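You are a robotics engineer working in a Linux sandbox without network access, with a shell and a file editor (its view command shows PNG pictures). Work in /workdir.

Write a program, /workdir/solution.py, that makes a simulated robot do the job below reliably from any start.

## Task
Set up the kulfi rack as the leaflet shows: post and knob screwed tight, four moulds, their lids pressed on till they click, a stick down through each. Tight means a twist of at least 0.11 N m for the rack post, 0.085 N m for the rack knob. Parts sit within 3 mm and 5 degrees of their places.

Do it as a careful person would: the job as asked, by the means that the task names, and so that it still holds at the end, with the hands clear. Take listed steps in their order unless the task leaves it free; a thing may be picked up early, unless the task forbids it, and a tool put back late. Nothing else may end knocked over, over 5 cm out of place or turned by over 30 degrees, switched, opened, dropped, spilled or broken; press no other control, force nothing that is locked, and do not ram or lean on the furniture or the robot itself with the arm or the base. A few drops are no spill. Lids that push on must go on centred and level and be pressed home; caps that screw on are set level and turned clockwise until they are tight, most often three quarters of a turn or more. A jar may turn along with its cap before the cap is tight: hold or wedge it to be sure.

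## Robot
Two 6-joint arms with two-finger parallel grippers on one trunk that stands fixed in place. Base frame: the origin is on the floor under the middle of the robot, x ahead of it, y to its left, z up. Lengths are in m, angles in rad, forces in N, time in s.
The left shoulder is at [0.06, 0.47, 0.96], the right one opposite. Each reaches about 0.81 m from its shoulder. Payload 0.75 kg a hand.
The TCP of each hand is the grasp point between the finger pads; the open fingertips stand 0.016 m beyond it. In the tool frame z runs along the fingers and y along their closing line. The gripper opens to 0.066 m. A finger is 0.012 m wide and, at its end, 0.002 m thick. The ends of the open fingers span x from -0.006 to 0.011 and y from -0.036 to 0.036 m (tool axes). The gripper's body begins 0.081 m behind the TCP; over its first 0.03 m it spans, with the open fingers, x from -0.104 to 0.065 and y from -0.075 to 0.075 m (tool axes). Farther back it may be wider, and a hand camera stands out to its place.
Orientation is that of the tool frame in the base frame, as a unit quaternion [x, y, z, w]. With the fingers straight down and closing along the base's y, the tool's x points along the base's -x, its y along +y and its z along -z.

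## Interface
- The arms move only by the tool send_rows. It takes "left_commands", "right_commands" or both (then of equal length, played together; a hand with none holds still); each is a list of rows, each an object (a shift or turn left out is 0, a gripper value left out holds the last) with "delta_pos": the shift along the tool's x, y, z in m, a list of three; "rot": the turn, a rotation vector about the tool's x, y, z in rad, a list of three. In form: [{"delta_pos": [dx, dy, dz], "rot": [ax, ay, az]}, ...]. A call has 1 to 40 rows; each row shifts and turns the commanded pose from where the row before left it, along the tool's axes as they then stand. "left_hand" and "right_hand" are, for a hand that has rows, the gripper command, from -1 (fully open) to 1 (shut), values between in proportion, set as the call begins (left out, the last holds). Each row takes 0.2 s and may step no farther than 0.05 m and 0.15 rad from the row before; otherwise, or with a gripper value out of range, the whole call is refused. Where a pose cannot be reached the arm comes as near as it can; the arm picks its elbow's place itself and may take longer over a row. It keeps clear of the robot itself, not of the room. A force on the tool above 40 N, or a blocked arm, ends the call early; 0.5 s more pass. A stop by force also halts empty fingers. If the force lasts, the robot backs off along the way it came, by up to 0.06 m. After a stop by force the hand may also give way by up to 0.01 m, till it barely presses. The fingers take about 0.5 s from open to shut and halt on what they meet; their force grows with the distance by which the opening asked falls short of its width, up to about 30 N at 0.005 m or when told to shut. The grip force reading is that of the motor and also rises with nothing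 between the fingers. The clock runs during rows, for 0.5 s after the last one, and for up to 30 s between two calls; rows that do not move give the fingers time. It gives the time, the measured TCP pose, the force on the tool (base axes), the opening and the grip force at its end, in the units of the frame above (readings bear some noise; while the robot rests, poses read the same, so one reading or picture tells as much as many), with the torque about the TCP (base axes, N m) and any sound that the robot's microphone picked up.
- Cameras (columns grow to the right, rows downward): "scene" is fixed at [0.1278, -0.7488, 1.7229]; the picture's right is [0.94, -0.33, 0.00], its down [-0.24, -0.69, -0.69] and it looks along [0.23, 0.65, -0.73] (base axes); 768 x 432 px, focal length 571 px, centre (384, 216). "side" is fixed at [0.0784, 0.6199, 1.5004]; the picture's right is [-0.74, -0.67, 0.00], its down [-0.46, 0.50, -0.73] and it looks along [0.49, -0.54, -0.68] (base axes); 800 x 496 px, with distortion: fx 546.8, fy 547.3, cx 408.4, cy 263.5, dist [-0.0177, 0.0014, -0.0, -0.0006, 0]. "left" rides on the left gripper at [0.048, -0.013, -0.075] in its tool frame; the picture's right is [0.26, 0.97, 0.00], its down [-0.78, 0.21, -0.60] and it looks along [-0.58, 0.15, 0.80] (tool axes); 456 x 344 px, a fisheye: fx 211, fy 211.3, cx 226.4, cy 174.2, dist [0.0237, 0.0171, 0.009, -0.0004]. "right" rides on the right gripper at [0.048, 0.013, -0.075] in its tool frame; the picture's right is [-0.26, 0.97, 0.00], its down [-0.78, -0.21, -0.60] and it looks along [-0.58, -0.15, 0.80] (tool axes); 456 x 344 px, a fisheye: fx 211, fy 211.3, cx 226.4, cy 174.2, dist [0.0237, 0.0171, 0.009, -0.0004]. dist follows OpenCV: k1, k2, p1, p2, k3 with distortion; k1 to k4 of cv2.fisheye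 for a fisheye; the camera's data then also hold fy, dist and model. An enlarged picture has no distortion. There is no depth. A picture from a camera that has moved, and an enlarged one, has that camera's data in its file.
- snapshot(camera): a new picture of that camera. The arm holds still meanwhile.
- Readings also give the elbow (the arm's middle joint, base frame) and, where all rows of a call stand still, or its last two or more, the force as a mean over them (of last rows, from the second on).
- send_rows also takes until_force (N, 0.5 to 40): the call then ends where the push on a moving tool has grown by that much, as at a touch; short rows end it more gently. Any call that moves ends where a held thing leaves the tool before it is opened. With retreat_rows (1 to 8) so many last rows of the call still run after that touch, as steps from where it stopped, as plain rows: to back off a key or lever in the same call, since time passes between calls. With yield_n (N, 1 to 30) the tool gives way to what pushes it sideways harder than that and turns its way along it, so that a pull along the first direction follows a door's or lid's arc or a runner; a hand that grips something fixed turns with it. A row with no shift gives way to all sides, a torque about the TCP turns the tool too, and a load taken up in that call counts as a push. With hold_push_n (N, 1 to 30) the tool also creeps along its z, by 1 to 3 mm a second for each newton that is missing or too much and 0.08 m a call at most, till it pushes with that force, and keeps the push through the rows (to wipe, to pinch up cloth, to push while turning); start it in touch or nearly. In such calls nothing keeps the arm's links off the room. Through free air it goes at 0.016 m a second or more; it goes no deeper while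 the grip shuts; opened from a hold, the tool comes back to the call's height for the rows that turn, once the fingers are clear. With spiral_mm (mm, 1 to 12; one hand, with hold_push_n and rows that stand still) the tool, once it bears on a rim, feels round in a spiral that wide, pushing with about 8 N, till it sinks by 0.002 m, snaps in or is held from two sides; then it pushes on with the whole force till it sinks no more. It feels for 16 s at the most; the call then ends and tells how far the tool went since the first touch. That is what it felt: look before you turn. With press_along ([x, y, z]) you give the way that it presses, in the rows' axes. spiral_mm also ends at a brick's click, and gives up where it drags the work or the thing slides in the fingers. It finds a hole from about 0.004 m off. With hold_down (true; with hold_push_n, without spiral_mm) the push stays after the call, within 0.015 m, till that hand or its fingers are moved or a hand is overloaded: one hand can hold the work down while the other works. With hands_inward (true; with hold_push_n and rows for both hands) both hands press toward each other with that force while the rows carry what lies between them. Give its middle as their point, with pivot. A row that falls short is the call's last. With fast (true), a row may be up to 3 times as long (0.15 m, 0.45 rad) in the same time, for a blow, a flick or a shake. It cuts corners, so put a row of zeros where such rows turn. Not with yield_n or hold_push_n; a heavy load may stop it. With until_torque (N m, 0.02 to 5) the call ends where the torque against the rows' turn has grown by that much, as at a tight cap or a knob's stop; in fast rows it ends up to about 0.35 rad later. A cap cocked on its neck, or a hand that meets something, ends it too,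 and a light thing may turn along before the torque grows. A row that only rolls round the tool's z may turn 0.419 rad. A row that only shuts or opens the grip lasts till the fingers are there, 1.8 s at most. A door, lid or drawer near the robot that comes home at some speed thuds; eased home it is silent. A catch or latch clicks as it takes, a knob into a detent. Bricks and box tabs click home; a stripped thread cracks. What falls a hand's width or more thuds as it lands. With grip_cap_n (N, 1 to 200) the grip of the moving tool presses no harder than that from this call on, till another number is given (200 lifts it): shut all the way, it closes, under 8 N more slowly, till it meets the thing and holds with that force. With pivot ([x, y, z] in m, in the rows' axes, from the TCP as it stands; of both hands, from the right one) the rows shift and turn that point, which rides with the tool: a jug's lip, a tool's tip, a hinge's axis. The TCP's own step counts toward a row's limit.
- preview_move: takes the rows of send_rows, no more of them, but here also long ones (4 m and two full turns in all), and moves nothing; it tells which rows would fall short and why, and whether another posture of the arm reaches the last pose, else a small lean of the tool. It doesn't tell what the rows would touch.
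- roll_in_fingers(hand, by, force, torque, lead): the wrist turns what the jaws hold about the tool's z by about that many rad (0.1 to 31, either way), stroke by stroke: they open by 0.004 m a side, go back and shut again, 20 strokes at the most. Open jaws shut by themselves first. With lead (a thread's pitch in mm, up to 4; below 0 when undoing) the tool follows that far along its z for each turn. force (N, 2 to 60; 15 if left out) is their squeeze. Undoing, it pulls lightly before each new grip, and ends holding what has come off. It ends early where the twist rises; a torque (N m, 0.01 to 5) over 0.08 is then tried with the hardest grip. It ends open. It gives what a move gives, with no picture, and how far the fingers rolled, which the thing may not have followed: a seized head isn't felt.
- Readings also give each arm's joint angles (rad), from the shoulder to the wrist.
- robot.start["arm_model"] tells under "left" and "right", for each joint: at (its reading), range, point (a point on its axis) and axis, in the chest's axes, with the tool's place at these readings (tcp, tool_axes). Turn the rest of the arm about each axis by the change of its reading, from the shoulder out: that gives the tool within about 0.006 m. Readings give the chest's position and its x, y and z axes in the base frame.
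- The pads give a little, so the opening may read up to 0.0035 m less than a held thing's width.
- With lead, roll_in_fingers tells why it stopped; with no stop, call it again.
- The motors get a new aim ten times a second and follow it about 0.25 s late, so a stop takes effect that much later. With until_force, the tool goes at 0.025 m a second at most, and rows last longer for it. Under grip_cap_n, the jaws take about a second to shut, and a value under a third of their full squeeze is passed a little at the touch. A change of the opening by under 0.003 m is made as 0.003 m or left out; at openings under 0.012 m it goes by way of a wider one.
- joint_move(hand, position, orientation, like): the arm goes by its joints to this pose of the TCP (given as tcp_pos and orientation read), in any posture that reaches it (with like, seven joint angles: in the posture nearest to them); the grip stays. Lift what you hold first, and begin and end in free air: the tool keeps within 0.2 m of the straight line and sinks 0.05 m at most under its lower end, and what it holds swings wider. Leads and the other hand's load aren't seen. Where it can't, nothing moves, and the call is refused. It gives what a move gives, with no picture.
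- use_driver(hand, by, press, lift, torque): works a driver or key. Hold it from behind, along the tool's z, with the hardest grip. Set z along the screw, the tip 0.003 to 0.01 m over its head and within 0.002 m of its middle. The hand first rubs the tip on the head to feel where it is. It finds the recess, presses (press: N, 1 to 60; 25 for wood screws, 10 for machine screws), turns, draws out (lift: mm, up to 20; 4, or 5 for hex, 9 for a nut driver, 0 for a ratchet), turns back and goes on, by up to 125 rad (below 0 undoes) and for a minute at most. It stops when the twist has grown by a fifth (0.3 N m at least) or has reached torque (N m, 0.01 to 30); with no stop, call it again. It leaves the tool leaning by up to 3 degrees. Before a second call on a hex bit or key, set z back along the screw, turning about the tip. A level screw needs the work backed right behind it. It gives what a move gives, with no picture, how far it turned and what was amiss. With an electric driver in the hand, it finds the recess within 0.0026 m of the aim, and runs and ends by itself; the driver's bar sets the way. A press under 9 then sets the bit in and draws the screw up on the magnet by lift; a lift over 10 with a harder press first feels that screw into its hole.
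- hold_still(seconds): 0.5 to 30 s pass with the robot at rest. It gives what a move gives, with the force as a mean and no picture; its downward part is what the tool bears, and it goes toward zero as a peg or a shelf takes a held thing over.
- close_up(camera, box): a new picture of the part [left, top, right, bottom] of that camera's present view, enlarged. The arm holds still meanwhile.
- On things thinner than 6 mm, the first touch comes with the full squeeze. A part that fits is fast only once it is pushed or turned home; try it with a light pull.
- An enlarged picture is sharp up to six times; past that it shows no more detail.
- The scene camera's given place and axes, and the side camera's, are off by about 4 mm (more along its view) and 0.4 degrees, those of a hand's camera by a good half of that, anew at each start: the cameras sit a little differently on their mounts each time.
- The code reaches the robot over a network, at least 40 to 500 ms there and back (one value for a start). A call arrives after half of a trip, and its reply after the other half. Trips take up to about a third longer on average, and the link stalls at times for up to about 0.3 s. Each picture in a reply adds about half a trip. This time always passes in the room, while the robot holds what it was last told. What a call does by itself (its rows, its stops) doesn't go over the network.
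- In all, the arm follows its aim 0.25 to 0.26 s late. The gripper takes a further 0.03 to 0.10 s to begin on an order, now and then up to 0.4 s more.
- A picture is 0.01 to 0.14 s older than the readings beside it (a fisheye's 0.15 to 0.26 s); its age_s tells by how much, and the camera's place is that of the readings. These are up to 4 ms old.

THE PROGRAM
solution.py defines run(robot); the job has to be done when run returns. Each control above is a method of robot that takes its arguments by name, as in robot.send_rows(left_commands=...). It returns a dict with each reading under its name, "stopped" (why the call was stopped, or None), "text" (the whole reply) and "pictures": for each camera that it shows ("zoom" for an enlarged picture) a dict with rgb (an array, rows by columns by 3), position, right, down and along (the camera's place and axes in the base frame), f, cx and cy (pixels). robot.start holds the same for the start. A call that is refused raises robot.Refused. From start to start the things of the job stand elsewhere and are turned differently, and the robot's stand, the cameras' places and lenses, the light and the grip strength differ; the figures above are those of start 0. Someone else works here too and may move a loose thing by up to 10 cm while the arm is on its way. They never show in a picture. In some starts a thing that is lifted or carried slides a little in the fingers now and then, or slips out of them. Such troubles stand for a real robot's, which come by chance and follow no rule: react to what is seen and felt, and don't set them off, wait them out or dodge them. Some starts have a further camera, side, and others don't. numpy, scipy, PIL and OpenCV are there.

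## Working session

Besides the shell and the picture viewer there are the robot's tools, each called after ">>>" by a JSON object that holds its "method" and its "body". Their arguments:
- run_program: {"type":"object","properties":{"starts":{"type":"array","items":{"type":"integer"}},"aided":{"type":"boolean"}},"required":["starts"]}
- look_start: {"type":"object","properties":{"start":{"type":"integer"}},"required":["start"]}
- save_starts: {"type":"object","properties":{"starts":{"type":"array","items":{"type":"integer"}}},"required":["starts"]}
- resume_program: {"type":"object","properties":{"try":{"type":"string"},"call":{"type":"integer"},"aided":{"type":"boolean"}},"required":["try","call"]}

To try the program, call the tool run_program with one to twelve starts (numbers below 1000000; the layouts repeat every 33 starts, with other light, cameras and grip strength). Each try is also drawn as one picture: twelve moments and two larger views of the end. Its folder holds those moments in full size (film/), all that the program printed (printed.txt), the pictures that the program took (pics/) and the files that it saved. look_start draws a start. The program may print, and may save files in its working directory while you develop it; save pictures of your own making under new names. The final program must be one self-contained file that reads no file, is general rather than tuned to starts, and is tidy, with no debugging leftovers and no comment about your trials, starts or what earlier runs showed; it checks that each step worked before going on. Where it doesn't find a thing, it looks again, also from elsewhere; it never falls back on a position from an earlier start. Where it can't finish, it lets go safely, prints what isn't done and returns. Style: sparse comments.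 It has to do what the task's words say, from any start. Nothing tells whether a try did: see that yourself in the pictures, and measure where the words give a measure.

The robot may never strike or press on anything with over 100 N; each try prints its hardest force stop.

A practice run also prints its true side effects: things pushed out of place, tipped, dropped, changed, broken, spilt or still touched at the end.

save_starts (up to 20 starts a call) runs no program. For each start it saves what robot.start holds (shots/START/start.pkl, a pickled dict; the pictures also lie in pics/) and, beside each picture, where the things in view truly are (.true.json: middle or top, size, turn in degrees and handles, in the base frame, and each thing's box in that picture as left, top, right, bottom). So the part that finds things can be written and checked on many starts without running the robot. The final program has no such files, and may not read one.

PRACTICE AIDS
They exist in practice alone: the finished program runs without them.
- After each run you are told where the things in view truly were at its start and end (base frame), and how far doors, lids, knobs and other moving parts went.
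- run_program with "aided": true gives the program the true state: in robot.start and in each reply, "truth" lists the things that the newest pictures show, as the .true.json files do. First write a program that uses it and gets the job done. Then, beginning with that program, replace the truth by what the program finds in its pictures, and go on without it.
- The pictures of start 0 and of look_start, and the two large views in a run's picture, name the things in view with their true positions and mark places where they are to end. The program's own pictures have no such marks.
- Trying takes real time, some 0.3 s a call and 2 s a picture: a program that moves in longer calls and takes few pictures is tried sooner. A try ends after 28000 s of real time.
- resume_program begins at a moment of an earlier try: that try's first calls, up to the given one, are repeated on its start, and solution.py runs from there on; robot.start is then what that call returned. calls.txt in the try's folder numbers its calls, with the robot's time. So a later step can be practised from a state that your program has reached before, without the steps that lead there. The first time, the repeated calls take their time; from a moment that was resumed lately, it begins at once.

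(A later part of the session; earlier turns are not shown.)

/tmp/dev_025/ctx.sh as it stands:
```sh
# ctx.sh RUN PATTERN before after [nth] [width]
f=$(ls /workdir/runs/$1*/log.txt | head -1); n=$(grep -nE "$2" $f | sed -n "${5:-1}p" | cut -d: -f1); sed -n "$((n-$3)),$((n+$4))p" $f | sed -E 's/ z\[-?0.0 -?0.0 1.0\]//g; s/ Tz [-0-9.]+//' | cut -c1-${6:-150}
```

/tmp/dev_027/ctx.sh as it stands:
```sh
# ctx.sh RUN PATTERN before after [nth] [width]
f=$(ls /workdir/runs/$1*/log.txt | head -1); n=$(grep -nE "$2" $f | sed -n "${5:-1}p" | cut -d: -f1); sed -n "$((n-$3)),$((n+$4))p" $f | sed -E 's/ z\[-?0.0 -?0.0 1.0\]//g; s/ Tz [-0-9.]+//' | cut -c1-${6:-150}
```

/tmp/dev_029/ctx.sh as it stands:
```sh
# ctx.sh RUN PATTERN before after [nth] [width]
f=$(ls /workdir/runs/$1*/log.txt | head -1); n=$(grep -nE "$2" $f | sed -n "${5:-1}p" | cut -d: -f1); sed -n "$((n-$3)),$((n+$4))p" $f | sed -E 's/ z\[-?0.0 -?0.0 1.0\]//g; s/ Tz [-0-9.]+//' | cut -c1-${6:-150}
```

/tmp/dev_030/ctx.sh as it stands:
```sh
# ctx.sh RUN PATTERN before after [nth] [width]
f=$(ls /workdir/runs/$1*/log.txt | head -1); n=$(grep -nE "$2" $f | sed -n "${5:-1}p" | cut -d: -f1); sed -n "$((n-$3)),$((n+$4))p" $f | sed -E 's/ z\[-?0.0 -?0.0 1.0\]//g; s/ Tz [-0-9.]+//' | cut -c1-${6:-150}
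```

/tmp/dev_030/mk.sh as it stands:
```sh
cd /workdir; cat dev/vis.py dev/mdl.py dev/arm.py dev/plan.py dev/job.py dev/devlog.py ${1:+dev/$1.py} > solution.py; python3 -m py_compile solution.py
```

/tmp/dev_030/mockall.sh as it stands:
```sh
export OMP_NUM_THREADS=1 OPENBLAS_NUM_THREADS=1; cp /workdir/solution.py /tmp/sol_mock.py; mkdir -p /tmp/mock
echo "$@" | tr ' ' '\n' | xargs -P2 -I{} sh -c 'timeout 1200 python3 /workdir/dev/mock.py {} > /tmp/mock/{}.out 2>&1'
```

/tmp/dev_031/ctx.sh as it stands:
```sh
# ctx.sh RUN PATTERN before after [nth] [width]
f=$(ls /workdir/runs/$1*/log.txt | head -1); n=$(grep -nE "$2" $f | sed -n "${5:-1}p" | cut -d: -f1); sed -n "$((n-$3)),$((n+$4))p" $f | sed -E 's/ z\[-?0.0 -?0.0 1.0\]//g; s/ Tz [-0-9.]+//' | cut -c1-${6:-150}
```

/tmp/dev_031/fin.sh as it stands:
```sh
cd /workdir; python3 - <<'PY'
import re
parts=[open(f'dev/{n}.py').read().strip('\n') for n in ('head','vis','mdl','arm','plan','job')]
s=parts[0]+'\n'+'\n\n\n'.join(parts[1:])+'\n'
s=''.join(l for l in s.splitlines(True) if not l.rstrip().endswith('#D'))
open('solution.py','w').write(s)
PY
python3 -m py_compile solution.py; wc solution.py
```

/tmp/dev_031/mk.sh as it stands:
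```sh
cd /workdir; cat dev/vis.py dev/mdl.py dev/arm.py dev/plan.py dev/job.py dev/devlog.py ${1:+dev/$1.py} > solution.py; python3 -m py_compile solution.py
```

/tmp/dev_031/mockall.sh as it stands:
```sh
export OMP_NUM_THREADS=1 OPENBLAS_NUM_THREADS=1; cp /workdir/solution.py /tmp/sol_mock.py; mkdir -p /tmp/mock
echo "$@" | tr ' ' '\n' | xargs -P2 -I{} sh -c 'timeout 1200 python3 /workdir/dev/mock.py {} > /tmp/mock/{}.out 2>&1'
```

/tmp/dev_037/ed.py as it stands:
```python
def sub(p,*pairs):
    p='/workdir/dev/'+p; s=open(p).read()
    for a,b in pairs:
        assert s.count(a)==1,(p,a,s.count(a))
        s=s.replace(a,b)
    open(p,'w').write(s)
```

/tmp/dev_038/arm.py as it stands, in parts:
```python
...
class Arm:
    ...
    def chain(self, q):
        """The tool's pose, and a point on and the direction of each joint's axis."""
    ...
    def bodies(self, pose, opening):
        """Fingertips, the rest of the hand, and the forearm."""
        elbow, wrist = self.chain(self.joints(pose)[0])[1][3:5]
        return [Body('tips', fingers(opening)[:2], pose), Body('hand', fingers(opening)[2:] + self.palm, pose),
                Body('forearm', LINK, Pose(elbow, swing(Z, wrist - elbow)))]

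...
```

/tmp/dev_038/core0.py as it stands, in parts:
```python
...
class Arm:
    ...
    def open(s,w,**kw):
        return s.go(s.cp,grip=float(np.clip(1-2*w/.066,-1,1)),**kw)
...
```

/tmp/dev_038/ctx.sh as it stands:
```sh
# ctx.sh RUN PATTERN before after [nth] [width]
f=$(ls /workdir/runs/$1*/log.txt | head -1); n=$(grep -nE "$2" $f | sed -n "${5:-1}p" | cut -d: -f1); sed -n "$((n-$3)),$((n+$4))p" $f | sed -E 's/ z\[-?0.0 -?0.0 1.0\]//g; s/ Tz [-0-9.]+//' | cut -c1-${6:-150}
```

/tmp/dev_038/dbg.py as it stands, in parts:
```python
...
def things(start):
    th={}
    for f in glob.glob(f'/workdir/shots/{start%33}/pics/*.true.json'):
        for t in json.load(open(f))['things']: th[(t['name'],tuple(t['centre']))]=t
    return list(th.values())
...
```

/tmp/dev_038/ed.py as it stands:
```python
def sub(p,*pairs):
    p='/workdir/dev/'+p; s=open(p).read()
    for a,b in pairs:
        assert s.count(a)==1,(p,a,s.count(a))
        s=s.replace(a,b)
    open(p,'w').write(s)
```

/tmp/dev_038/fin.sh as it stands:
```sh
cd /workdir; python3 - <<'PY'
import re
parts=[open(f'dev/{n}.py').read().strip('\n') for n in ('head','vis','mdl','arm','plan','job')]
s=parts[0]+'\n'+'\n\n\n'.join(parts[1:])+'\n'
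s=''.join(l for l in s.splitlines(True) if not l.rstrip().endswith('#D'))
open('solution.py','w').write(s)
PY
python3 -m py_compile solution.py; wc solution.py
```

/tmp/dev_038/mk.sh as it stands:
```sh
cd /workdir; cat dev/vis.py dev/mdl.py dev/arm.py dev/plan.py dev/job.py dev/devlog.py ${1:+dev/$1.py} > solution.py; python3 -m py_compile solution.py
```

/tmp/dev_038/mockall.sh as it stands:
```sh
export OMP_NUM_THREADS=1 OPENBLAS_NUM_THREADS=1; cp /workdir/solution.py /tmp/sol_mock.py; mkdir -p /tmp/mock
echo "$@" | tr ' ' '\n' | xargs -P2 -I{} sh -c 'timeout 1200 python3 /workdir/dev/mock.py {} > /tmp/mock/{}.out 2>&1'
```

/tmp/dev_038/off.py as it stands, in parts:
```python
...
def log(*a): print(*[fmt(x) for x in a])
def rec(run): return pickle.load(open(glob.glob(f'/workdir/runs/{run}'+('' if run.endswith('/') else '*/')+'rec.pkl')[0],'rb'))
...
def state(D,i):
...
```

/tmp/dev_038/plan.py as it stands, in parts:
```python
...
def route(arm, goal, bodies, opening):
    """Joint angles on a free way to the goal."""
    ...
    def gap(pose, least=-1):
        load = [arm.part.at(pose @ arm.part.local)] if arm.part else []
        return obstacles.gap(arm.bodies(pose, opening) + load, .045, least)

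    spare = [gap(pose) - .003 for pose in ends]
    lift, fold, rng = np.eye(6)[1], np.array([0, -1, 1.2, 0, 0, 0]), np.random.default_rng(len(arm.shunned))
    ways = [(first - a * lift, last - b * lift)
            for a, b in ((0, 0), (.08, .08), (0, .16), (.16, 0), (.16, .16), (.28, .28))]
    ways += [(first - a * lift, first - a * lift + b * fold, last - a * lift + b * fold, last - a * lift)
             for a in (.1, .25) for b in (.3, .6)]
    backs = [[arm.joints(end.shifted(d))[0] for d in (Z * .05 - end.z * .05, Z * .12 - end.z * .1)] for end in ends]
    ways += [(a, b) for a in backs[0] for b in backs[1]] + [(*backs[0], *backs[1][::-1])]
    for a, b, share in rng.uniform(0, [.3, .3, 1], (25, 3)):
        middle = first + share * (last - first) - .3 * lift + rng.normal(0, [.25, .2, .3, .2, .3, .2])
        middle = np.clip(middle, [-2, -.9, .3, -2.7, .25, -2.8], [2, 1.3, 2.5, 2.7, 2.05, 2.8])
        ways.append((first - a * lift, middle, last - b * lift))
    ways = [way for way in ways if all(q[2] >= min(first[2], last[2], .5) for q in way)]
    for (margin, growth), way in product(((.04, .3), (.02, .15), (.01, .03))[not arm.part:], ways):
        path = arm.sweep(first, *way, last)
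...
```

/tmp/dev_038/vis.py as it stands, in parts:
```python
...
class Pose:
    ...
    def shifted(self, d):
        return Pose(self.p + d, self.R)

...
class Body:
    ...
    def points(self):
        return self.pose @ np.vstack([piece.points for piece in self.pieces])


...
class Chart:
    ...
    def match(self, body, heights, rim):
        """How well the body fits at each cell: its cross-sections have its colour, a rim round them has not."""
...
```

```bash
cd /workdir; sh dev/ctx.sh 038_start1194 "stick did not go in" 33 1 1 140 | grep -v "^  go\|^watch"; echo; sh dev/ctx.sh 038_start1192 "stick did not go in" 24 0 1 140 | grep -v "^  go\|^watch"
```

```text
pic 231 r  [0 0 0] [0 0 0] 87 0.82 (stick <[306.0 -117.9 882.4] z[-0.006 -0.017 1.0]> 87 0.79)
pic 232 l zoom [-0.5 0.1 0] [0 0 0] 257 0.62 (stick <[304.4 -117.9 882.2] z[0.0 -0.016 1.0]> 64 0.63)
over [-2.1 4.1 17.2] [0 -0.016 1]
 . 1370 r send 3 [301.4 -121.9 1008] lag [-5 2 -8] F [-1 2 5] op 3.5 33
pic 233 r  [0 0 0] [0 0 0] 86 0.82 (stick <[307.0 -119.8 876.6] z[-0.006 -0.011 1.0]> 86 0.78)
pic 234 l zoom [0.1 0.1 0.1] [0 0 0] 265 0.61 (stick <[306.8 -119.7 876.6] z[-0.006 -0.011 1.0]> 71 0.65)
over [0.3 2.3 11.6] [-0.006 -0.011 1]
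 . 1373 r send 2 [301.2 -122.8 1004] lag [-5 2 -8] F [-1 1 5] op 3.5 33
pic 235 r  [0 0 0] [0 0 0] 86 0.8 (stick <[306.3 -121.3 872.8] z[-0.002 -0.006 1.0]> 86 0.76)
pic 236 l zoom [0.1 0.1 0] [0 0 0] 273 0.62 (stick <[306.4 -121.2 872.7] z[-0.002 -0.006 1.0]> 78 0.65)
over [-0.2 0.8 7.7] [-0.002 -0.006 1]
 . 1384 l send 43 open 0.066 [139 -48.9 984.1] lag [0 5 20] F [3 12 0] op 65.5 0
 . 1385 l send 43 open 0.066 [138.9 -50 959.1] lag [0 4 -5] F [2 8 1] op 65.5 0
pic 237 l  [-1.1 0.5 0.7] [0 0 -0.1] 630 0.69
pic 238 l zoom [2.4 -1.1 -0.9] [0 0 0] 176 0.66
second view 0.162 [-0.2 0.8 7.7]
pic 239 l zoom [0 0 -0.2] [0 0 0] 266 0.68 (stick <[305.8 -122.9 871.7] z[-0.0 -0.003 1.0]> 93 0.68)
  gives [-0.72 -0.87 6.76] [0 -0.003 1]
 . 1390 r send 3 [303 -123.5 998.2] lag [-4 0 -10] F [-2 -3 3] op 3.5 32
over [0.74 -1.96 1.48] [0.002 0.002 1]
 . 1392 r send 7 [303.2 -120.6 995.5] lag [-4 2 -7] F [0 0 6] op 3.5 33
  dip 3.52 [0.89 2.28 -1.25]
 . 1394 r send 6 [304.2 -119.5 995] lag [-3 3 -6] F [0 5 8] op 3.5 33
  dip 5.25 [3.08 4.05 -1.68]
 . 1397 r send 7 [304.9 -119.1 995.2] lag [-2 3 -4] F [1 4 9] op 3.5 33
  dip 6.68 [4.53 4.79 -1.42]
 . 1400 r send 9 [305.1 -118.4 995.1] lag [-1 3 -2] F [4 4 10] op 3.5 33
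  dip 8.42 [5.27 5.71 -1.55]
pic 240 r  [0 0 0] [0 0 0] 84 0.76 (stick <[311.5 -115.7 863.5] z[-0.016 -0.017 1.0]> 84 0.72)
pic 241 l zoom [0 -0.3 -0.2] [0 0 0] 267 0.69 (stick <[311.2 -115.7 864.6] z[-0.015 -0.016 1.0]> 97 0.7)
enter [4.68 6.32 -0.42] [-0.015 -0.016 1]
TROUBLE the stick did not go in
 . 1404 r send 9 [305.1 -120.1 1029] lag [-3 1 -25] F [2 -2 -7] op 3.5 33

pic 199 l zoom [0.1 0 -0.2] [0 0 0] 276 0.65 (stick <[342.0 -46.8 874.0] z[0.007 -0.011 1.0]> 75 0.75)
over [1.7 1.5 9] [0.007 -0.011 1]
 . 1050 l send 44 open 0.066 [167.1 7.8 1001] lag [1 6 37] F [2 10 1] op 66 0
 . 1052 l send 44 open 0.066 [166.7 4.8 958.6] lag [1 4 -4] F [3 11 1] op 66 0
pic 200 l  [-1.6 -0.5 2.1] [-0.2 0.3 -0.2] 654 0.64
pic 201 l zoom [0.9 0.2 0.2] [0 0 0] 176 0.6
second view 0.164 [1.7 1.5 9]
pic 202 l zoom [0 0.1 0.1] [0 0 0] 263 0.64 (stick <[341.5 -48.7 872.9] z[0.008 -0.007 1.0]> 89 0.65)
  gives [1.3 -0.4 7.9] [0.008 -0.007 1]
 . 1055 r send 3 [340.6 -47.4 1001] lag [-2 -1 -11] F [-3 -12 -2] op 3.6 32
over [1.64 0.16 3.74] [0.009 -0.002 1]
 . 1057 r send 7 [340.9 -45.5 996.1] lag [-1 1 -8] F [-3 -6 1] op 3.6 32
  dip 1.26 [1.79 1.03 -1.06]
 . 1059 r send 6 [341.9 -44.5 995.2] lag [0 2 -5] F [0 2 7] op 3.6 33
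  dip 5.06 [3.16 3.24 -1.98]
 . 1061 r send 7 [342.2 -43.9 995] lag [0 2 -3] F [1 4 8] op 3.6 32
  dip 6.98 [3.81 4.39 -2.19]
 . 1064 r send 9 [343 -43.4 995] lag [3 2 -1] F [1 1 9] op 3.6 32
  dip 9.19 [5.74 4.81 -2.13]
pic 203 r  [0 0 0] [0 0 0] 87 0.79 (stick <[345.7 -42.4 864.4] z[-0.001 -0.006 1.0]> 87 0.75)
pic 204 l zoom [0.1 -0.2 -0.1] [0 0 0] 265 0.66 (stick <[343.3 -42.8 865.1] z[0.013 -0.004 1.0]> 99 0.69)
enter [3.06 5.5 0.05] [0.013 -0.004 1]
TROUBLE the stick did not go in
```

```bash
cd /workdir; grep -n "STAND\|^LINK\|^PALM" -A3 dev/mdl.py | head -30; grep -n "def trace" -A8 dev/devlog.py; for r in 1162 1112 1190; do f=$(ls runs/038_start$r/log.txt); n=$(grep -n "would meet" $f | head -1 | cut -d: -f1); head -n $n $f | grep -B1 "go miss" | tail -n 4 | cut -c1-120; grep "would meet" $f | cut -c150-; ls runs/038_start$r | tr '\n' ' '; echo; done; grep -l "would meet" runs/0[23]*/log.txt
```

```text
30:STAND = [box(BLACK, (-.25, .183), (-.61, .61), (.78, .84))]
31-
32-
33-def loft(sections, side=1, out=0):
--
50:PALM = [((-75, -22, 18, -75, 75), (-108, -33, 28, -75, 75)), ((-85, -38, 15, -22, 22), (-140, -38, 25, -22, 22)),
51-        ((-93, -112, -62, -23, 23), (-135, -112, -30, -23, 23)), ((-72, 45, 67, 2, 24), (-100, 25, 67, 2, 24)),
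52-        ((-135, -40, 40, -40, 40), (-230, -40, 40, -40, 40))]
53:LINK = turned(BLACK, (0, 300, 35))
10:def trace(A,aim,what,*a):
11-    r=A.reply; e=aim.twist_to(A.read); NOW[0]=r['time_s']
12-    extra=[l for l in r['text'].split('\n') if not l.startswith(('stops so far','left_','right_','chest','time_s','left joints','right joints'))]
13-    log(' .',round(r['time_s']),A.name[0],what,*[x for x in a if x],(A.pose.p*1000).round(1),'lag',(e[:3]*1000).round(),'F',A.force.round(),'Tz',r[A.name+'_wrist_torque'][2],'op',round(A.opening*1e4)/10,round(A.squeeze),*extra)
14-def record(A,pic,box,reply,cam=None):
15-    pic=dict(pic); pic['rgb']=cv2.imencode('.jpg',np.ascontiguousarray(pic['rgb'][...,::-1]),[1,93,cv2.IMWRITE_JPEG_SAMPLING_FACTOR,0x111111])[1]
16-    REC.append(dict(pic=pic,cam=cam or A.name,zoom=box,arm=A.name,op=A.opening,hand=(A.pose.p,A.pose.R),eye=(A.camera()[0].p,A.camera()[0].R),truth=reply.get('truth'),t=NOW[0]))
17-def sighted(A,f,before,free):
18-    t=before.twist_to(f.camera.pose); o=f.outlines[0]
  go miss [-3 0 2 -3 14 6] q [0.3 0.2 1.97 1.02 1.1 -1.99]
--
 . 945 r send 40 open 0.066 [178.2 -182.6 992.5] lag [1 1 -9] F [1 -4 1] Tz 0.17 op 65.7 0
  go miss [-3 -1 7 8 6 15] q [1.68 -0.14 2.18 -1 1.05 1.77]
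rm can: row 11 (row 11: the arm would meet the robot's body; short by 0.013 m and 0.0 rad)
calls.txt film film.png log.txt pics printed.txt rec.pkl solution.py 
  go miss [0 2 2 1 7 -1] q [0.25 0.19 1.99 1.01 1.11 -1.99]
--
 . 988 r send 45 open 0.066 [168 -154.3 995.2] lag [-3 -4 -10] F [0 -8 0] Tz -0.08 op 65.9 0
  go miss [4 1 6 -17 1 2] q [1.7 0.11 1.93 -0.92 1.29 1.95]
 can: row 11 (row 11: the arm would meet the robot's body; short by 0.015 m and 0.017 rad)
can: row 5 (row 5: the arm would meet the robot's body; short by 0.019 m and 0.017 rad)
calls.txt film film.png log.txt pics printed.txt rec.pkl solution.py 
  go miss [-1 1 -1 2 1 -13] q [0.3 0.23 1.94 1.02 1.09 -1.96]
--
 . 1231 r send 39 open 0.066 [184.6 -181 999.9] lag [-2 -5 -1] F [-1 0 6] Tz -0.17 op 66 0
  go miss [3 4 0 -10 -14 1] q [1.63 -0.11 2.15 -1 1.03 1.75]
 arm can: row 10 (row 10: the arm would meet the robot's body; short by 0.008 m and 0.0 rad)
calls.txt film film.png log.txt pics printed.txt rec.pkl solution.py 
runs/023_start60/log.txt
runs/023_start62/log.txt
runs/025_start16/log.txt
runs/038_start1112/log.txt
runs/038_start1162/log.txt
runs/038_start1190/log.txt
```

```bash
cd /workdir; cat > /tmp/t.py <<'E'
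exec(open('/workdir/dev/off.py').read())
for run,goal in (('038_start1162',[0.64,1.01,0.9,-1.03,1.5,1.91]),('038_start1112',[0.64,1.01,0.89,-1.03,1.5,1.91]),('038_start1190',[0.68,0.69,1.4,-1.06,0.59,1.45])):
    D=rec(run); L=open(f'/workdir/runs/{run}/log.txt').read().split('\n'); n=[i for i,l in enumerate(L) if 'would meet' in l][0]
    i=int([l for l in L[:n] if l.startswith('pic')][-1].split()[1]); J=state(D,i); a=J.right
    pr=[r for r in D['rec'][:i+1] if r['arm']=='right'][-1]; pl=[r for r in D['rec'][:i+1] if r['arm']=='left'][-1]
    a.tool.pose=Pose(*pr['hand']); J.left.tool.pose=Pose(*pl['hand']).shifted(Z*-.03)
    path=route(a,a.chain(np.array(goal))[0],J.things()+J.left.bodies(J.left.pose,.02),.066)
    print(run,len(path))
    for k,q in enumerate(path[:16]):
        T,P,_=a.chain(q); print(k+1,q.round(2),(T.p*1000).round(),'wrist',((P[4]-a.shoulder)*1000).round(), 'min d to axis', round(min(np.hypot(*(b.points[:,:2]-a.shoulder[:2]).T)[b.points[:,2]<1.0].min(initial=1) for b in a.bodies(T,.025)[:2]),3))
E
python3 /tmp/t.py
```

```text
038_start1162 39
1 [ 1.67 -0.16  2.18 -1.02  1.05  1.8 ] [ 179. -184. 1008.] wrist [-22. 220. 172.] min d to axis 0.285
2 [ 1.67 -0.21  2.18 -1.02  1.05  1.8 ] [ 179. -187. 1021.] wrist [-21. 212. 183.] min d to axis 1.0
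3 [ 1.67 -0.28  2.26 -1.02  1.05  1.8 ] [ 181. -209. 1012.] wrist [-19. 190. 175.] min d to axis 0.272
4 [ 1.67 -0.34  2.34 -1.02  1.05  1.8 ] [ 184. -232. 1001.] wrist [-17. 169. 165.] min d to axis 0.2
5 [ 1.67 -0.41  2.42 -1.02  1.05  1.8 ] [ 186. -254.  989.] wrist [-15. 149. 154.] min d to axis 0.171
6 [ 1.67 -0.48  2.5  -1.02  1.05  1.8 ] [ 188. -276.  976.] wrist [-13. 129. 141.] min d to axis 0.146
7 [ 1.67 -0.54  2.58 -1.02  1.05  1.8 ] [ 190. -297.  962.] wrist [-11. 109. 128.] min d to axis 0.109
8 [ 1.67 -0.61  2.66 -1.02  1.05  1.8 ] [ 192. -317.  947.] wrist [ -9.  91. 113.] min d to axis 0.081
9 [ 1.67 -0.68  2.74 -1.02  1.05  1.8 ] [ 194. -337.  930.] wrist [-7. 73. 97.] min d to axis 0.042
10 [ 1.67 -0.74  2.82 -1.02  1.05  1.8 ] [ 196. -356.  913.] wrist [-6. 55. 80.] min d to axis 0.014
11 [ 1.67 -0.81  2.9  -1.02  1.05  1.8 ] [ 198. -374.  894.] wrist [-4. 39. 63.] min d to axis 0.004
12 [ 1.61 -0.74  2.82 -1.02  1.07  1.8 ] [ 205. -370.  913.] wrist [-2. 55. 79.] min d to axis 0.012
13 [ 1.55 -0.68  2.75 -1.02  1.1   1.81] [ 214. -366.  930.] wrist [ 1. 71. 95.] min d to axis 0.039
14 [ 1.49 -0.61  2.67 -1.02  1.13  1.82] [ 223. -362.  946.] wrist [  7.  89. 109.] min d to axis 0.064
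15 [ 1.43 -0.55  2.6  -1.02  1.15  1.82] [ 233. -358.  961.] wrist [ 15. 106. 123.] min d to axis 0.103
16 [ 1.37 -0.48  2.52 -1.02  1.18  1.83] [ 244. -355.  975.] wrist [ 25. 123. 135.] min d to axis 0.132
038_start1112 38
1 [ 1.72  0.07  1.94 -0.93  1.28  1.99] [ 168. -155. 1009.] wrist [-43. 290. 177.] min d to axis 0.31
2 [ 1.72  0.02  1.94 -0.93  1.28  1.99] [ 168. -158. 1023.] wrist [-42. 281. 192.] min d to axis 1.0
3 [ 1.72 -0.05  2.02 -0.93  1.28  1.99] [ 172. -182. 1019.] wrist [-39. 259. 188.] min d to axis 1.0
4 [ 1.72 -0.11  2.1  -0.93  1.28  1.99] [ 175. -205. 1014.] wrist [-35. 237. 182.] min d to axis 0.275
5 [ 1.72 -0.18  2.18 -0.93  1.28  1.99] [ 179. -228. 1007.] wrist [-32. 216. 176.] min d to axis 0.243
6 [ 1.72 -0.25  2.26 -0.93  1.28  1.99] [ 182. -251.  999.] wrist [-29. 194. 168.] min d to axis 0.2
7 [ 1.72 -0.31  2.34 -0.93  1.28  1.99] [ 185. -274.  990.] wrist [-26. 173. 159.] min d to axis 0.167
8 [ 1.72 -0.38  2.42 -0.93  1.28  1.99] [ 189. -297.  980.] wrist [-23. 153. 148.] min d to axis 0.141
9 [ 1.72 -0.45  2.5  -0.93  1.28  1.99] [ 192. -319.  968.] wrist [-20. 132. 136.] min d to axis 0.117
10 [ 1.72 -0.51  2.58 -0.93  1.28  1.99] [ 195. -340.  955.] wrist [-17. 113. 123.] min d to axis 0.068
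11 [ 1.72 -0.58  2.66 -0.93  1.28  1.99] [ 198. -361.  941.] wrist [-14.  93. 109.] min d to axis 0.052
12 [ 1.65 -0.52  2.59 -0.93  1.3   1.98] [ 206. -355.  954.] wrist [ -9. 110. 121.] min d to axis 0.066
13 [ 1.58 -0.47  2.53 -0.94  1.31  1.98] [ 214. -350.  967.] wrist [ -2. 127. 132.] min d to axis 0.11
14 [ 1.52 -0.41  2.46 -0.94  1.32  1.97] [ 224. -344.  978.] wrist [  8. 143. 142.] min d to axis 0.128
15 [ 1.45 -0.36  2.4  -0.95  1.34  1.97] [ 235. -340.  989.] wrist [ 19. 159. 151.] min d to axis 0.149
16 [ 1.38 -0.3   2.33 -0.96  1.35  1.96] [ 248. -336.  999.] wrist [ 33. 175. 159.] min d to axis 0.18
038_start1190 36
1 [ 1.63 -0.16  2.15 -0.99  1.03  1.75] [ 185. -180. 1012.] wrist [-14. 226. 180.] min d to axis 0.304
2 [ 1.63 -0.21  2.15 -0.99  1.03  1.75] [ 185. -183. 1026.] wrist [-14. 216. 191.] min d to axis 1.0
3 [ 1.63 -0.27  2.23 -0.99  1.03  1.75] [ 187. -206. 1017.] wrist [-12. 195. 183.] min d to axis 0.289
4 [ 1.63 -0.34  2.31 -0.99  1.03  1.75] [ 188. -229. 1006.] wrist [-11. 174. 173.] min d to axis 0.245
5 [ 1.63 -0.41  2.39 -0.99  1.03  1.75] [ 189. -251.  994.] wrist [-10. 154. 162.] min d to axis 0.181
6 [ 1.63 -0.47  2.47 -0.99  1.03  1.75] [ 191. -273.  981.] wrist [ -8. 134. 149.] min d to axis 0.154
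7 [ 1.63 -0.54  2.55 -0.99  1.03  1.75] [ 192. -294.  967.] wrist [ -7. 114. 136.] min d to axis 0.125
8 [ 1.63 -0.61  2.63 -0.99  1.03  1.75] [ 193. -314.  951.] wrist [ -6.  95. 121.] min d to axis 0.084
9 [ 1.63 -0.67  2.71 -0.99  1.03  1.75] [ 195. -334.  935.] wrist [ -5.  77. 105.] min d to axis 0.052
10 [ 1.63 -0.74  2.79 -0.99  1.03  1.75] [ 196. -353.  917.] wrist [-4. 60. 88.] min d to axis 0.023
11 [ 1.63 -0.81  2.87 -0.99  1.03  1.75] [ 197. -371.  899.] wrist [-3. 44. 71.] min d to axis 0.002
12 [ 1.57 -0.75  2.81 -0.99  1.    1.73] [ 201. -363.  910.] wrist [ 0. 56. 82.] min d to axis 0.014
13 [ 1.5  -0.69  2.76 -1.    0.97  1.71] [ 207. -355.  920.] wrist [ 5. 68. 93.] min d to axis 0.037
14 [ 1.43 -0.64  2.71 -1.    0.94  1.69] [ 215. -347.  930.] wrist [ 11.  81. 102.] min d to axis 0.059
15 [ 1.36 -0.58  2.65 -1.01  0.91  1.67] [ 224. -338.  938.] wrist [ 20.  93. 111.] min d to axis 0.079
16 [ 1.29 -0.52  2.6  -1.01  0.87  1.65] [ 235. -330.  946.] wrist [ 30. 105. 119.] min d to axis 0.106
```

```bash
cd /workdir; cat > /tmp/e.py <<'E'
exec(open('/workdir/dev/ed.py').read())
sub('plan.py',('''    ways += [(first - a * lift, first - a * lift + b * fold, last - a * lift + b * fold, last - a * lift)
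             for a in (.1, .25) for b in (.3, .6)]
''','''    tucked = lambda q, most: q + fold * np.clip((2.45 - q[2]) / fold[2], 0, most)
    ways += [(first - a * lift, tucked(first - a * lift, b), tucked(last - a * lift, b), last - a * lift)
             for a in (.1, .25) for b in (.3, .6)]
'''))
E
python3 /tmp/e.py; sh dev/mk.sh; python3 /tmp/t.py | awk '/^038/{print} /wrist/{if($1%4==0)print}' | cut -c1-110;  for r in 1162 1197; do sh dev/ctx.sh 038_start$r "did not arrive" 9 7 1 170; echo; done; for n in 1 2 3; do sh dev/ctx.sh 038_start1190 "lid did not go in" 22 0 $n 130 | grep -E "^(over|enter|  dip|TROU)"; done
```

```text
038_start1162 32
4 [ 1.67 -0.32  2.31 -1.02  1.05  1.8 ] [ 183. -225. 1004.] wrist [-18. 176. 168.] min d to axis 0.209
8 [ 1.53 -0.34  2.34 -1.02  1.11  1.81] [ 220. -262. 1001.] wrist [  6. 171. 163.] min d to axis 0.196
12 [ 1.26 -0.14  2.12 -1.02  1.23  1.84] [ 291. -276. 1027.] wrist [ 72. 222. 184.] min d to axis 1.0
16 [ 0.98  0.06  1.9  -1.03  1.35  1.87] [ 364. -313. 1042.] wrist [164. 247. 192.] min d to axis 1.0
038_start1112 36
4 [ 1.72 -0.1   2.09 -0.93  1.28  1.99] [ 174. -201. 1015.] wrist [-36. 241. 183.] min d to axis 0.282
8 [ 1.72 -0.34  2.38 -0.93  1.28  1.99] [ 187. -285.  985.] wrist [-24. 164. 154.] min d to axis 0.155
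12 [ 1.52 -0.27  2.29 -0.94  1.32  1.97] [ 227. -296. 1000.] wrist [ 10. 188. 164.] min d to axis 0.194
16 [ 1.25 -0.09  2.08 -0.97  1.38  1.95] [ 289. -298. 1026.] wrist [ 78. 233. 182.] min d to axis 1.0
038_start1190 31
4 [ 1.63 -0.33  2.3  -0.99  1.03  1.75] [ 188. -226. 1007.] wrist [-11. 176. 174.] min d to axis 0.251
8 [ 1.5  -0.4   2.4  -1.    0.97  1.71] [ 214. -262.  987.] wrist [ 11. 154. 156.] min d to axis 0.177
12 [ 1.22 -0.27  2.31 -1.02  0.84  1.62] [ 271. -259.  989.] wrist [ 63. 176. 159.] min d to axis 0.213
16 [ 0.95 -0.14  2.21 -1.04  0.72  1.54] [ 338. -275.  987.] wrist [128. 180. 158.] min d to axis 0.245
 . 804 r send 4 open 0.000 [581.9 -342.7 872] lag [-4 -2 -10] F [-14 1 2] op 3.4 33
 . 806 r send 11 [580.6 -342.5 930] lag [-4 -1 -31] F [1 1 -6] op 3.4 33
pic 161 r  [-0.2 0.8 -0.3] [0 0 0.1] 722 0.68 (stick <[580.0 -347.3 801.0] z[0.002 0.078 0.997]> 77 0.77)
 . 812 l send 24 [304.6 419.5 1043] lag [2 0 -1] F [-4 0 -1] op 66.1 0
  go miss [-5 1 -3 11 5 8] q [-0.21 -0.3 1.92 0.01 1.34 -0.04]
 . 820 r send 37 [359.4 77.1 920.8] lag [3 -1 -13] F [-4 -16 0] op 3.4 33
  go miss [-6 0 1 -4 6 18] q [1.31 0.92 1.03 -1.08 0.94 1.6]
pic 162 r  [1 2 0.2] [0.2 -0.1 0.1] 461 0.69 (stick <[369.6 80.9 793.6] z[-0.035 -0.002 0.999]> 96 0.72)
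 . 824 r send 14 [358.6 82.2 899.8] lag [8 4 15] F [1 1 15] op 3.4 33
TROUBLE the right arm did not arrive
 . 826 r send 7 [359.6 84 917.6] lag [2 -1 -41] F [0 1 -6] op 3.4 33
## clear stick <[369.9 88.3 789.5] z[-0.042 -0.023 0.999]> right <[356.5 77.7 742.0]> 0.00672
 . 828 r send 7 [353.2 76.4 916.9] lag [1 0 -35] F [4 15 -5] op 3.4 33
  go miss [-1 -1 4 0 4 13] q [1.25 0.8 1.23 -1.13 0.64 1.51]
pic 163 r  [1.6 0.5 0.2] [0 0.1 0.1] 340 0.76 (stick <[359.8 78.8 788.1] z[-0.003 0.01 1.0]> 94 0.76)
 . 832 r send 12 [354.9 75.7 877.9] lag [3 1 -9] F [-1 0 4] op 3.4 33
 . 833 r send 5 [354.3 74.8 872.7] lag [5 0 -8] F [-1 2 4] op 3.4 33

 . 877 r send 4 open 0.000 [632 -456.1 871.5] lag [-7 -1 -15] F [-9 3 3] op 3.8 33
 . 880 r send 12 [631.5 -455.8 928] lag [-6 -1 -39] F [0 0 -8] op 3.8 33
pic 154 r  [0.2 -0.5 -1] [0.1 0 0.1] 674 0.68 (stick <[632.9 -454.5 798.1] z[-0.0 0.013 1.0]> 97 0.72)
 . 886 l send 22 [302.3 416.3 1034] lag [2 -1 -8] F [9 -4 2] op 65.9 0
  go miss [-2 4 6 4 5 11] q [-0.21 -0.3 1.92 0.01 1.34 -0.04]
 . 894 r send 36 [404.5 32.9 922.3] lag [1 0 -14] F [-1 -3 3] op 3.8 33
  go miss [-2 -4 -1 -11 1 22] q [1.17 0.82 1.16 -0.97 0.8 1.47]
pic 155 r  [-1.8 -0.8 1.1] [0 -0.2 -0.1] 534 0.69 (stick <[403.5 34.3 794.9] z[0.015 -0.009 1.0]> 90 0.74)
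 . 898 r send 14 [409.7 35.9 901.3] lag [5 5 14] F [-1 -1 16] op 3.8 33
TROUBLE the right arm did not arrive
 . 899 l send 3 [302.5 417.7 1040] lag [0 1 -10] F [0 -1 -6] op 65.9 0
 . 902 r send 7 [413.1 35.8 917.2] lag [1 -2 -43] F [1 2 -6] op 3.8 33
## clear stick <[419.5 41.4 788.2] z[-0.028 -0.041 0.999]> right <[405.8 29.3 742.0]> 0.00149
 . 903 r send 5 [405.5 30.4 919.5] lag [2 0 -35] F [6 14 -5] op 3.8 33
  go miss [-2 -1 2 -11 4 13] q [1.17 0.82 1.17 -1 0.8 1.5]
pic 156 r  [-1 0.8 0.4] [-0.1 -0.1 0] 512 0.7 (stick <[400.9 29.3 792.0] z[0.04 0.02 0.999]> 97 0.74)
 . 907 r send 13 [405.6 30.1 876.8] lag [2 -1 -11] F [0 0 3] op 3.8 33

  dip 1.67 [1.19 1.36 1.06]
  dip 2.94 [0.47 1.51 0.93]
  dip 4.07 [-0.03 1.9 0.57]
  dip 6.43 [-0.08 2.02 0.49]
enter [1.13 3.35 0.5] [-0.023 0.011 1]
  dip 4.5 [0.13 3.26 1.02]
  dip 2.98 [-1.41 1.93 0.9]
  dip 4.1 [-1.27 1.89 0.89]
  dip 6.11 [-0.39 2.25 0.81]
enter [0.7 3.5 0.43] [-0.019 0.003 1]
TROUBLE the lid did not go in
over [0.79 -3.57 2.04] [0.009 0.031 0.999]
over [-0.7 -2 8.2] [0.01 0.011 1]
over [0.5 -0.4 8.7] [0.002 0.001 1]
over [1 0.8 7] [-0.002 -0.005 1]
  dip -2.02 [-1.01 -0.8 1.11]
  dip 2.89 [-0.35 -0.24 -2.22]
  dip 7.22 [-0.7 -0.1 -8]
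  dip 8 [-0.8 -0.1 -8]
enter [-1.38 5.97 -5.65] [-0.008 -0.039 0.999]
TROUBLE the lid did not go in
  dip 0.436 [-0.94 2.41 1.37]
  dip 2.63 [-1.29 2.73 0.8]
  dip 4.2 [-1.34 3.16 0.33]
  dip 6.67 [-1.29 3.69 -0.03]
enter [-0.65 3.69 -0.23] [-0.027 0.065 0.998]
  dip 5.23 [-0.76 3.37 -0.2]
  dip 4.2 [-0.52 2.98 -0.06]
  dip 5.06 [-0.56 3.09 -0.18]
  dip 7.18 [-0.85 3.35 -0.5]
enter [1.07 4.01 -1.11] [-0.078 0.037 0.996]
TROUBLE the lid did not go in
```

```bash
cd /workdir; sh dev/fin.sh; python3 dev/lint.py; awk 'length>120' solution.py; wc -l solution.py; grep -n "#" solution.py | cut -c1-130; grep -nE "log\(|hook|trace\(self, aim|open\(|pickle|truth|import" solution.py; sh dev/mockall.sh 4 9; tail -n 4 /tmp/mock/4.out /tmp/mock/9.out
```

```text
  2079  13092 105653 solution.py
unused ['Y', '_', '__matmul__']
undefined []
edges 156 {'eye'}
long []
n>120 0
2079 solution.py
78:# ---------------------------------------------------------------- shapes
81:# log(R/G), log(B/G) and weighted log brightness, all against the green board
253:# ---------------------------------------------------------------- pictures
330:        # pixels across the outline for each metre that a point moves
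512:# the room that the rack takes up with post, knob and moulds, however it is turned
523:# how the parts sit in the board's blocks and cradles
556:# ---------------------------------------------------------------- arms
582:    # joint offsets, sag of four joints, camera mount, shift against the board, and what is left near the present pose
822:# ---------------------------------------------------------------- planning
888:# ---------------------------------------------------------------- the parts
1057:# ---------------------------------------------------------------- seeing and going
1360:# ---------------------------------------------------------------- handling
1626:# ---------------------------------------------------------------- the job
6:import re
7:from collections import namedtuple
8:from contextlib import contextmanager
9:from functools import lru_cache, partial
10:from itertools import product
12:import numpy as np
13:import cv2
14:from scipy.ndimage import gaussian_filter1d, maximum_filter1d
15:from scipy.spatial import ConvexHull
16:from scipy.spatial.transform import Rotation
81:# log(R/G), log(B/G) and weighted log brightness, all against the green board
266:        L = np.log(self.rgb + 10)
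==> /tmp/mock/4.out <==
knob: tight at 0.25 N m
stick 1: the stick did not go in
The kulfi rack is set up.
MOCK 4 placed 14 t 1127 cpu 86 pics 0 hits 1

==> /tmp/mock/9.out <==
stick 3: the stick did not go in
stick 3: the stick does not sit right
The kulfi rack is set up.
MOCK 9 placed 14 t 1430 cpu 112 pics 0 hits 2
```

```bash
cd /workdir; cp solution.py /tmp/solution_039.py; sh dev/mk.sh; sh dev/mockall.sh 4 9; cp /tmp/solution_039.py solution.py; tail -n 3 /tmp/mock/4.out /tmp/mock/9.out; grep -nE "HIT|TROUBLE" /tmp/mock/4/log.txt /tmp/mock/9/log.txt; f=/tmp/mock/9/log.txt; n=$(grep -n "did not go in" $f | head -1 | cut -d: -f1); sed -n "$((n-24)),$((n+0))p" $f | grep -v "^ \. " | cut -c1-150; echo ...;  n=$(grep -n "not sit right" $f | head -1 | cut -d: -f1); sed -n "$((n-14)),$((n+3))p" $f | cut -c1-190
```

```text
==> /tmp/mock/4.out <==
stick 1: the stick did not go in
The kulfi rack is set up.
MOCK 4 placed 14 t 1132 cpu 92 pics 209 hits 1

==> /tmp/mock/9.out <==
stick 3: the stick does not sit right
The kulfi rack is set up.
MOCK 9 placed 14 t 1438 cpu 120 pics 285 hits 3
/tmp/mock/4/log.txt:63:   HIT right tips lid -1.67
/tmp/mock/4/log.txt:712:TROUBLE the stick did not go in
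/tmp/mock/9/log.txt:924:TROUBLE the stick did not go in
/tmp/mock/9/log.txt:997:TROUBLE the stick did not go in
/tmp/mock/9/log.txt:1047:   HIT right stick lid -1.61
/tmp/mock/9/log.txt:1048:   HIT right stick mould -3.94
/tmp/mock/9/log.txt:1057:TROUBLE the stick does not sit right
/tmp/mock/9/log.txt:1061:   HIT right tips knob -3.73
  refine 1 stick <[426.1 -93.5 871.6] z[0.003 -0.008 1.0]> (0.33)
over [-2.2 1.6 9] [0.006 -0.006 1]
watch left True False
  go miss [0 0 0 -2 -1 0] q [-0.64 0.52 1.37 -0.92 0.84 1.38]
pic 210 l  [0.2 0.6 0.2] [0 0 0] 672 0.66
pic 211 l zoom [0.1 -1 -0.3] [0 0 0] 192 0.77
second view 0.937 [-2.2 1.6 9]
pic 212 l zoom [0 0 0] [0 0 0] 292 0.61 (stick <[425.3 -97.9 871.9] z[0.004 -0.006 1.0]> 97 0.28)
  refine 1 stick <[425.4 -97.5 871.2] z[0.001 -0.008 1.0]> (0.3)
  gives [-2.9 -2.4 7.6] [0.004 -0.006 1]
over [0 0.02 3.01] [0.004 -0.006 1]
  dip 1.99 [0 0.02 -1.99]
  dip 5.99 [0 0.01 -5.99]
  dip 14 [0 0 -14]
pic 213 r  [0 0 0] [0 0 0] 102 0.69 (stick <[433.9 -94.7 850.8] z[-0.017 0.009 1.0]> 102 0.66)
pic 214 l zoom [0 0 0] [0 0 0] 297 0.51 (stick <[437.2 -96.9 849.1] z[-0.031 0.018 0.999]> 108 0.08)
  refine 1 stick <[453.4 -102.0 848.7] z[-0.112 0.045 0.993]> (0.83)
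pic 215 l zoom [0 0 0] [0 0 0] 307 0.8 (stick <[453.7 -102.3 848.4] z[-0.112 0.046 0.993]> 117 0.83)
enter [25.5 -6.9 -15.8] [-0.112 0.046 0.993]
TROUBLE the stick did not go in
...
pic 250 r  [0 0 0] [0 0 0] 101 0.68 (stick <[431.6 -97.1 850.4] z[-0.014 0.007 1.0]> 101 0.66)
pic 251 l zoom [0 0 0] [0 0 0] 251 0.64 (stick <[430.8 -96.6 850.1] z[-0.003 0.001 1.0]> 76 0.26)
  refine 1 stick <[425.5 -94.9 850.1] z[0.002 -0.001 1.0]> (0.31)
enter [2.6 -1.2 -14.1] [-0.003 0.001 1]
   HIT right stick lid -1.61
   HIT right stick mould -3.94
 . 1262 r send 19 [432.7 -96.1 911.2] lag [0 -1 -5] F [0 0 0] Tz 0 op 3.8 30 
foot [0 0.1 20.1] [-0.003 0 1]
   RELEASE stick False 61.9
 . 1263 r send 4 open 0.019 [432.7 -96.1 911.2] lag [0 -1 -5] F [0 0 0] Tz 0 op 19 0 
 . 1266 r send 8 [433.4 -94.4 951.2] lag [0 -1 -25] F [0 0 0] Tz 0 op 19 0 
pic 252 l zoom [0 0.2 0.2] [0 0 0] 1432 0.62 (rack <[419.0 -148.9 741.6] z[0.001 0.001 1.0]> 266 0.59) (stick <[428.0 -95.9 759.5] z[-0.002 0.001 1.0]> 65 0.15)
  refine 1 stick <[427.1 -95.7 778.4] z[-0.005 -0.0 1.0]> (0.28 0.28 0.3) 0.0468 
left at <[0.7 -0.7 18.7] z[0.006 -0.002 1.0]> 0.3
TROUBLE the stick does not sit right
 . 1272 l send 21 [299.4 420.2 1040] lag [-1 -1 -8] F [0 0 0] Tz 0 op 66 0 
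  go miss [1 0 0 -2 -1 0] q [-0.21 -0.29 1.92 0.01 1.34 -0.04]
watch right True False
```

```bash
cd /workdir; f=/tmp/mock/9/log.txt; n=$(grep -n "## stick 3" $f | head -1 | cut -d: -f1); sed -n "$n,$((n+48))p" $f | grep -vE "^ \. |go miss" | cut -c1-150; sed -n 71,96p dev/mock.py | cut -c1-220
```

```text
## stick 3 t 1099 cpu 172
plan Stick right 0.0905 ((1.6 r) (1.1 r))
pic 196 r  [-0.7 -0.4 0.3] [-0.2 -0.1 0] 437 0.73 (stick <[631.6 -390.5 742.8] z[0.004 0.011 1.0]> 59 0.61)
pic 197 r  [0.2 0.2 0.2] [-0.1 -0.1 0] 553 0.72 (stick <[631.3 -390.8 742.9] z[0.003 0.009 1.0]> 97 0.62)
at grasp [0.002 -0.021 0.003 0.09 0.058 -0.014]
   GRASP stick [0.9 -0.5 11.7]
pic 198 r  [-0.5 -0.2 0.6] [-0.1 0 0] 474 0.71 (stick <[624.2 -397.7 803.3] z[0.068 0.046 0.997]> 99 0.65)
pic 199 r  [0.2 -0.9 -0.3] [-0.1 0 0] 437 0.74 (stick <[424.4 -75.9 898.4] z[0.044 -0.03 0.999]> 99 0.7)
watch left True False
pic 200 l  [0.4 0.8 -0.2] [-0.1 0 0.1] 653 0.61
pic 201 l zoom [0.1 -0.4 -0.2] [0 0 0] 177 0.82
pic 202 r  [0 0 0] [0 0 0] 101 0.72 (stick <[426.4 -94.0 882.7] z[0.01 -0.008 1.0]> 101 0.7)
pic 203 l zoom [0 0 -0.1] [0 0 0] 242 0.68 (stick <[426.0 -93.7 881.3] z[0.009 -0.007 1.0]> 71 0.32)
  refine 1 stick <[426.0 -94.0 881.2] z[0.008 -0.005 1.0]> (0.32)
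over [-2.2 1.7 17.1] [0.009 -0.007 1]
pic 204 r  [0 0 0] [0 0 0] 100 0.73 (stick <[428.3 -95.2 877.3] z[0.008 -0.009 1.0]> 100 0.7)
pic 205 l zoom [0 0 0] [0 0 0] 246 0.68 (stick <[426.0 -93.7 880.0] z[0.008 -0.009 1.0]> 74 0.33)
  refine 1 stick <[426.0 -93.9 879.6] z[0.008 -0.008 1.0]> (0.32)
over [-2.2 1.7 15.7] [0.008 -0.009 1]
pic 206 r  [0 0 0] [0 0 0] 99 0.73 (stick <[428.4 -95.4 872.3] z[0.009 -0.008 1.0]> 99 0.7)
pic 207 l zoom [0 0 0] [0 0 0] 255 0.67 (stick <[426.0 -93.8 875.5] z[0.007 -0.007 1.0]> 84 0.32)
  refine 1 stick <[426.0 -94.1 875.6] z[0.006 -0.005 1.0]> (0.33)
over [-2.2 1.6 11.3] [0.007 -0.007 1]
pic 208 r  [0 0 0] [0 0 0] 98 0.7 (stick <[428.6 -95.5 869.3] z[0.008 -0.007 1.0]> 98 0.68)
pic 209 l zoom [0 0 0] [0 0 0] 260 0.66 (stick <[426.0 -93.8 873.2] z[0.006 -0.006 1.0]> 89 0.32)
  refine 1 stick <[426.1 -93.5 871.6] z[0.003 -0.008 1.0]> (0.33)
over [-2.2 1.6 9] [0.006 -0.006 1]
watch left True False
pic 210 l  [0.2 0.6 0.2] [0 0 0] 672 0.66
    def grip(s,a,cmd):
        a.cmd=cmd; want=(1-cmd)/2*.066
        if a.held and want>a.op:
            p,a.held=a.held,None
            if p is s.rack: p.ride(None)
            elif p.carrier is not s.rack:
                z,seat=s.floor(p); p.ride(s.rack if seat else None); log('   RELEASE',p.name,bool(seat),(p.pose.p[2]-z)*1000)
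                p.pose=Pose([*(seat or p.pose).p[:2],z if seat else .742])
                if p.name=='stick' and not seat: p.pose=s.B@STORES['post'][0]@Pose(R=about(2,rng.uniform(0,6)))@Pose(-X*.004,about(1,.27))
        if not a.held and cmd>.99:
            for p in sorted(s.parts,key=lambda p:np.linalg.norm(a.hand.pose.inv@(p.pose@(Z*p.height))-[.002,0,.011])):
                c=a.hand.pose.inv@(p.pose@(Z*p.height))
                if np.linalg.norm(c*[1,.5,.5]-[.002,0,.004])<.009:
                    log('   GRASP',p.name,c*1000); a.held=p; a.op=p.width-.0012
                    if not (p.carrier is s.rack and p.name in('post','knob')): p.ride(a.hand); p.local=p.local.shifted(-Y*c[1]).twisted(np.r_[0,0,0,rng.normal(0,.015,3)])
                    return
            c=s.rack.pose.inv@a.hand.pose.p
            if abs(c[2]-PLATE)<.02 and np.hypot(*c[:2])<.06: a.held=s.rack; s.rack.ride(a.hand); a.op=.0333; return
        if not a.held: a.op=want
    def send_rows(s,**k):
        (n,a),=[(n,a) for n,a in s.A.items() if n+'_commands' in k]; rows=k[n+'_commands']; s.tick(.2*len(rows)+.5)
        assert 1<=len(rows)<=40; json.dumps(k)
        if n+'_hand' in k: s.grip(a,k[n+'_hand'])
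        for r in rows:
            w=np.array(r['rot']); assert np.linalg.norm(r['delta_pos'])<=.05 and np.linalg.norm(w)<=(.419 if np.hypot(*w[:2])<1e-6 else .15),r
            a.aim=a.aim@Pose(r['delta_pos'],rot(w)); s.step(a)
```

```bash
cd /workdir; cat > /tmp/t2.py <<'E'
import glob,re,numpy as np,sys
for run in sys.argv[1:]:
  R=[]
  for f in sorted(glob.glob(f'runs/{run}*/log.txt')):
    L=open(f).read().split('\n'); seq=[]
    for l in L:
        m=re.match(r'pic (\d+) ([lr]) (zoom)? \[[^\]]*\] \[[^\]]*\] (\d+) [\d.]+ \(stick <\[([^\]]*)\](?: z\[([^\]]*)\])?> (\d+) ([\d.]+)\)$',l)
        if m: seq.append(('w' if m[3] else 'o',np.array((m[6] or '0 0 1').split(),float)[:2],np.array(m[5].split(),float),float(m[8]),int(m[4])-int(m[7])))
        if l.startswith('at grasp') and seq: seq=seq[-1:]; seq[0]=('g',)+seq[0][1:]
        if l.startswith('left at'):
            if len(seq)>4 and seq[0][0]=='g':
                k=[i for i,s in enumerate(seq) if s[0]=='w'][0]
                R.append((np.linalg.norm(seq[1][1]-seq[0][1]),np.linalg.norm(seq[2][1]),np.linalg.norm((seq[k][2]-seq[k-1][2])[:2]),seq[k][3],seq[k-1][4]<40))
            seq=[]
  R=np.array(R)
  for b in 0,1:
    S=R[R[:,4]==b]
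    if len(S): print(run,'blind' if b else 'sees',len(S),'pick dz',np.percentile(S[:,0],[50,80,95,100]).round(3),'hover z',np.percentile(S[:,1],[50,80,95,100]).round(3),'watcher corr',np.percentile(S[:,2],[50,80,95,100]).round(1),'share',np.percentile(S[:,3],[0,10,50]).round(2))
E
python3 /tmp/t2.py 038 037 031 036
```

```text
038 blind 48 pick dz [0.011 0.017 0.023 0.026] hover z [0.017 0.025 0.038 0.068] watcher corr [2.3 4.8 7.9 9.5] share [0.   0.55 0.67]
037 sees 32 pick dz [0.016 0.023 0.033 0.043] hover z [0.014 0.019 0.034 0.045] watcher corr [1.3 2.2 2.9 3. ] share [0.32 0.51 0.61]
037 blind 17 pick dz [0.015 0.026 0.04  0.064] hover z [0.019 0.029 0.036 0.054] watcher corr [2.8 4.2 5.6 6.8] share [0.2  0.49 0.58]
031 sees 30 pick dz [0.015 0.025 0.03  0.036] hover z [0.012 0.024 0.031 0.034] watcher corr [1.  1.5 2.4 3. ] share [0.53 0.54 0.63]
031 blind 18 pick dz [0.015 0.024 0.039 0.053] hover z [0.023 0.033 0.049 0.051] watcher corr [3.2 6.2 8.8 9.2] share [0.37 0.5  0.63]
036 sees 19 pick dz [0.018 0.022 0.024 0.032] hover z [0.016 0.028 0.044 0.052] watcher corr [0.7 1.5 1.9 2.4] share [0.54 0.59 0.62]
036 blind 11 pick dz [0.009 0.02  0.079 0.113] hover z [0.01  0.026 0.073 0.11 ] watcher corr [3.6 6.2 6.9 7. ] share [0.42 0.57 0.65]
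```

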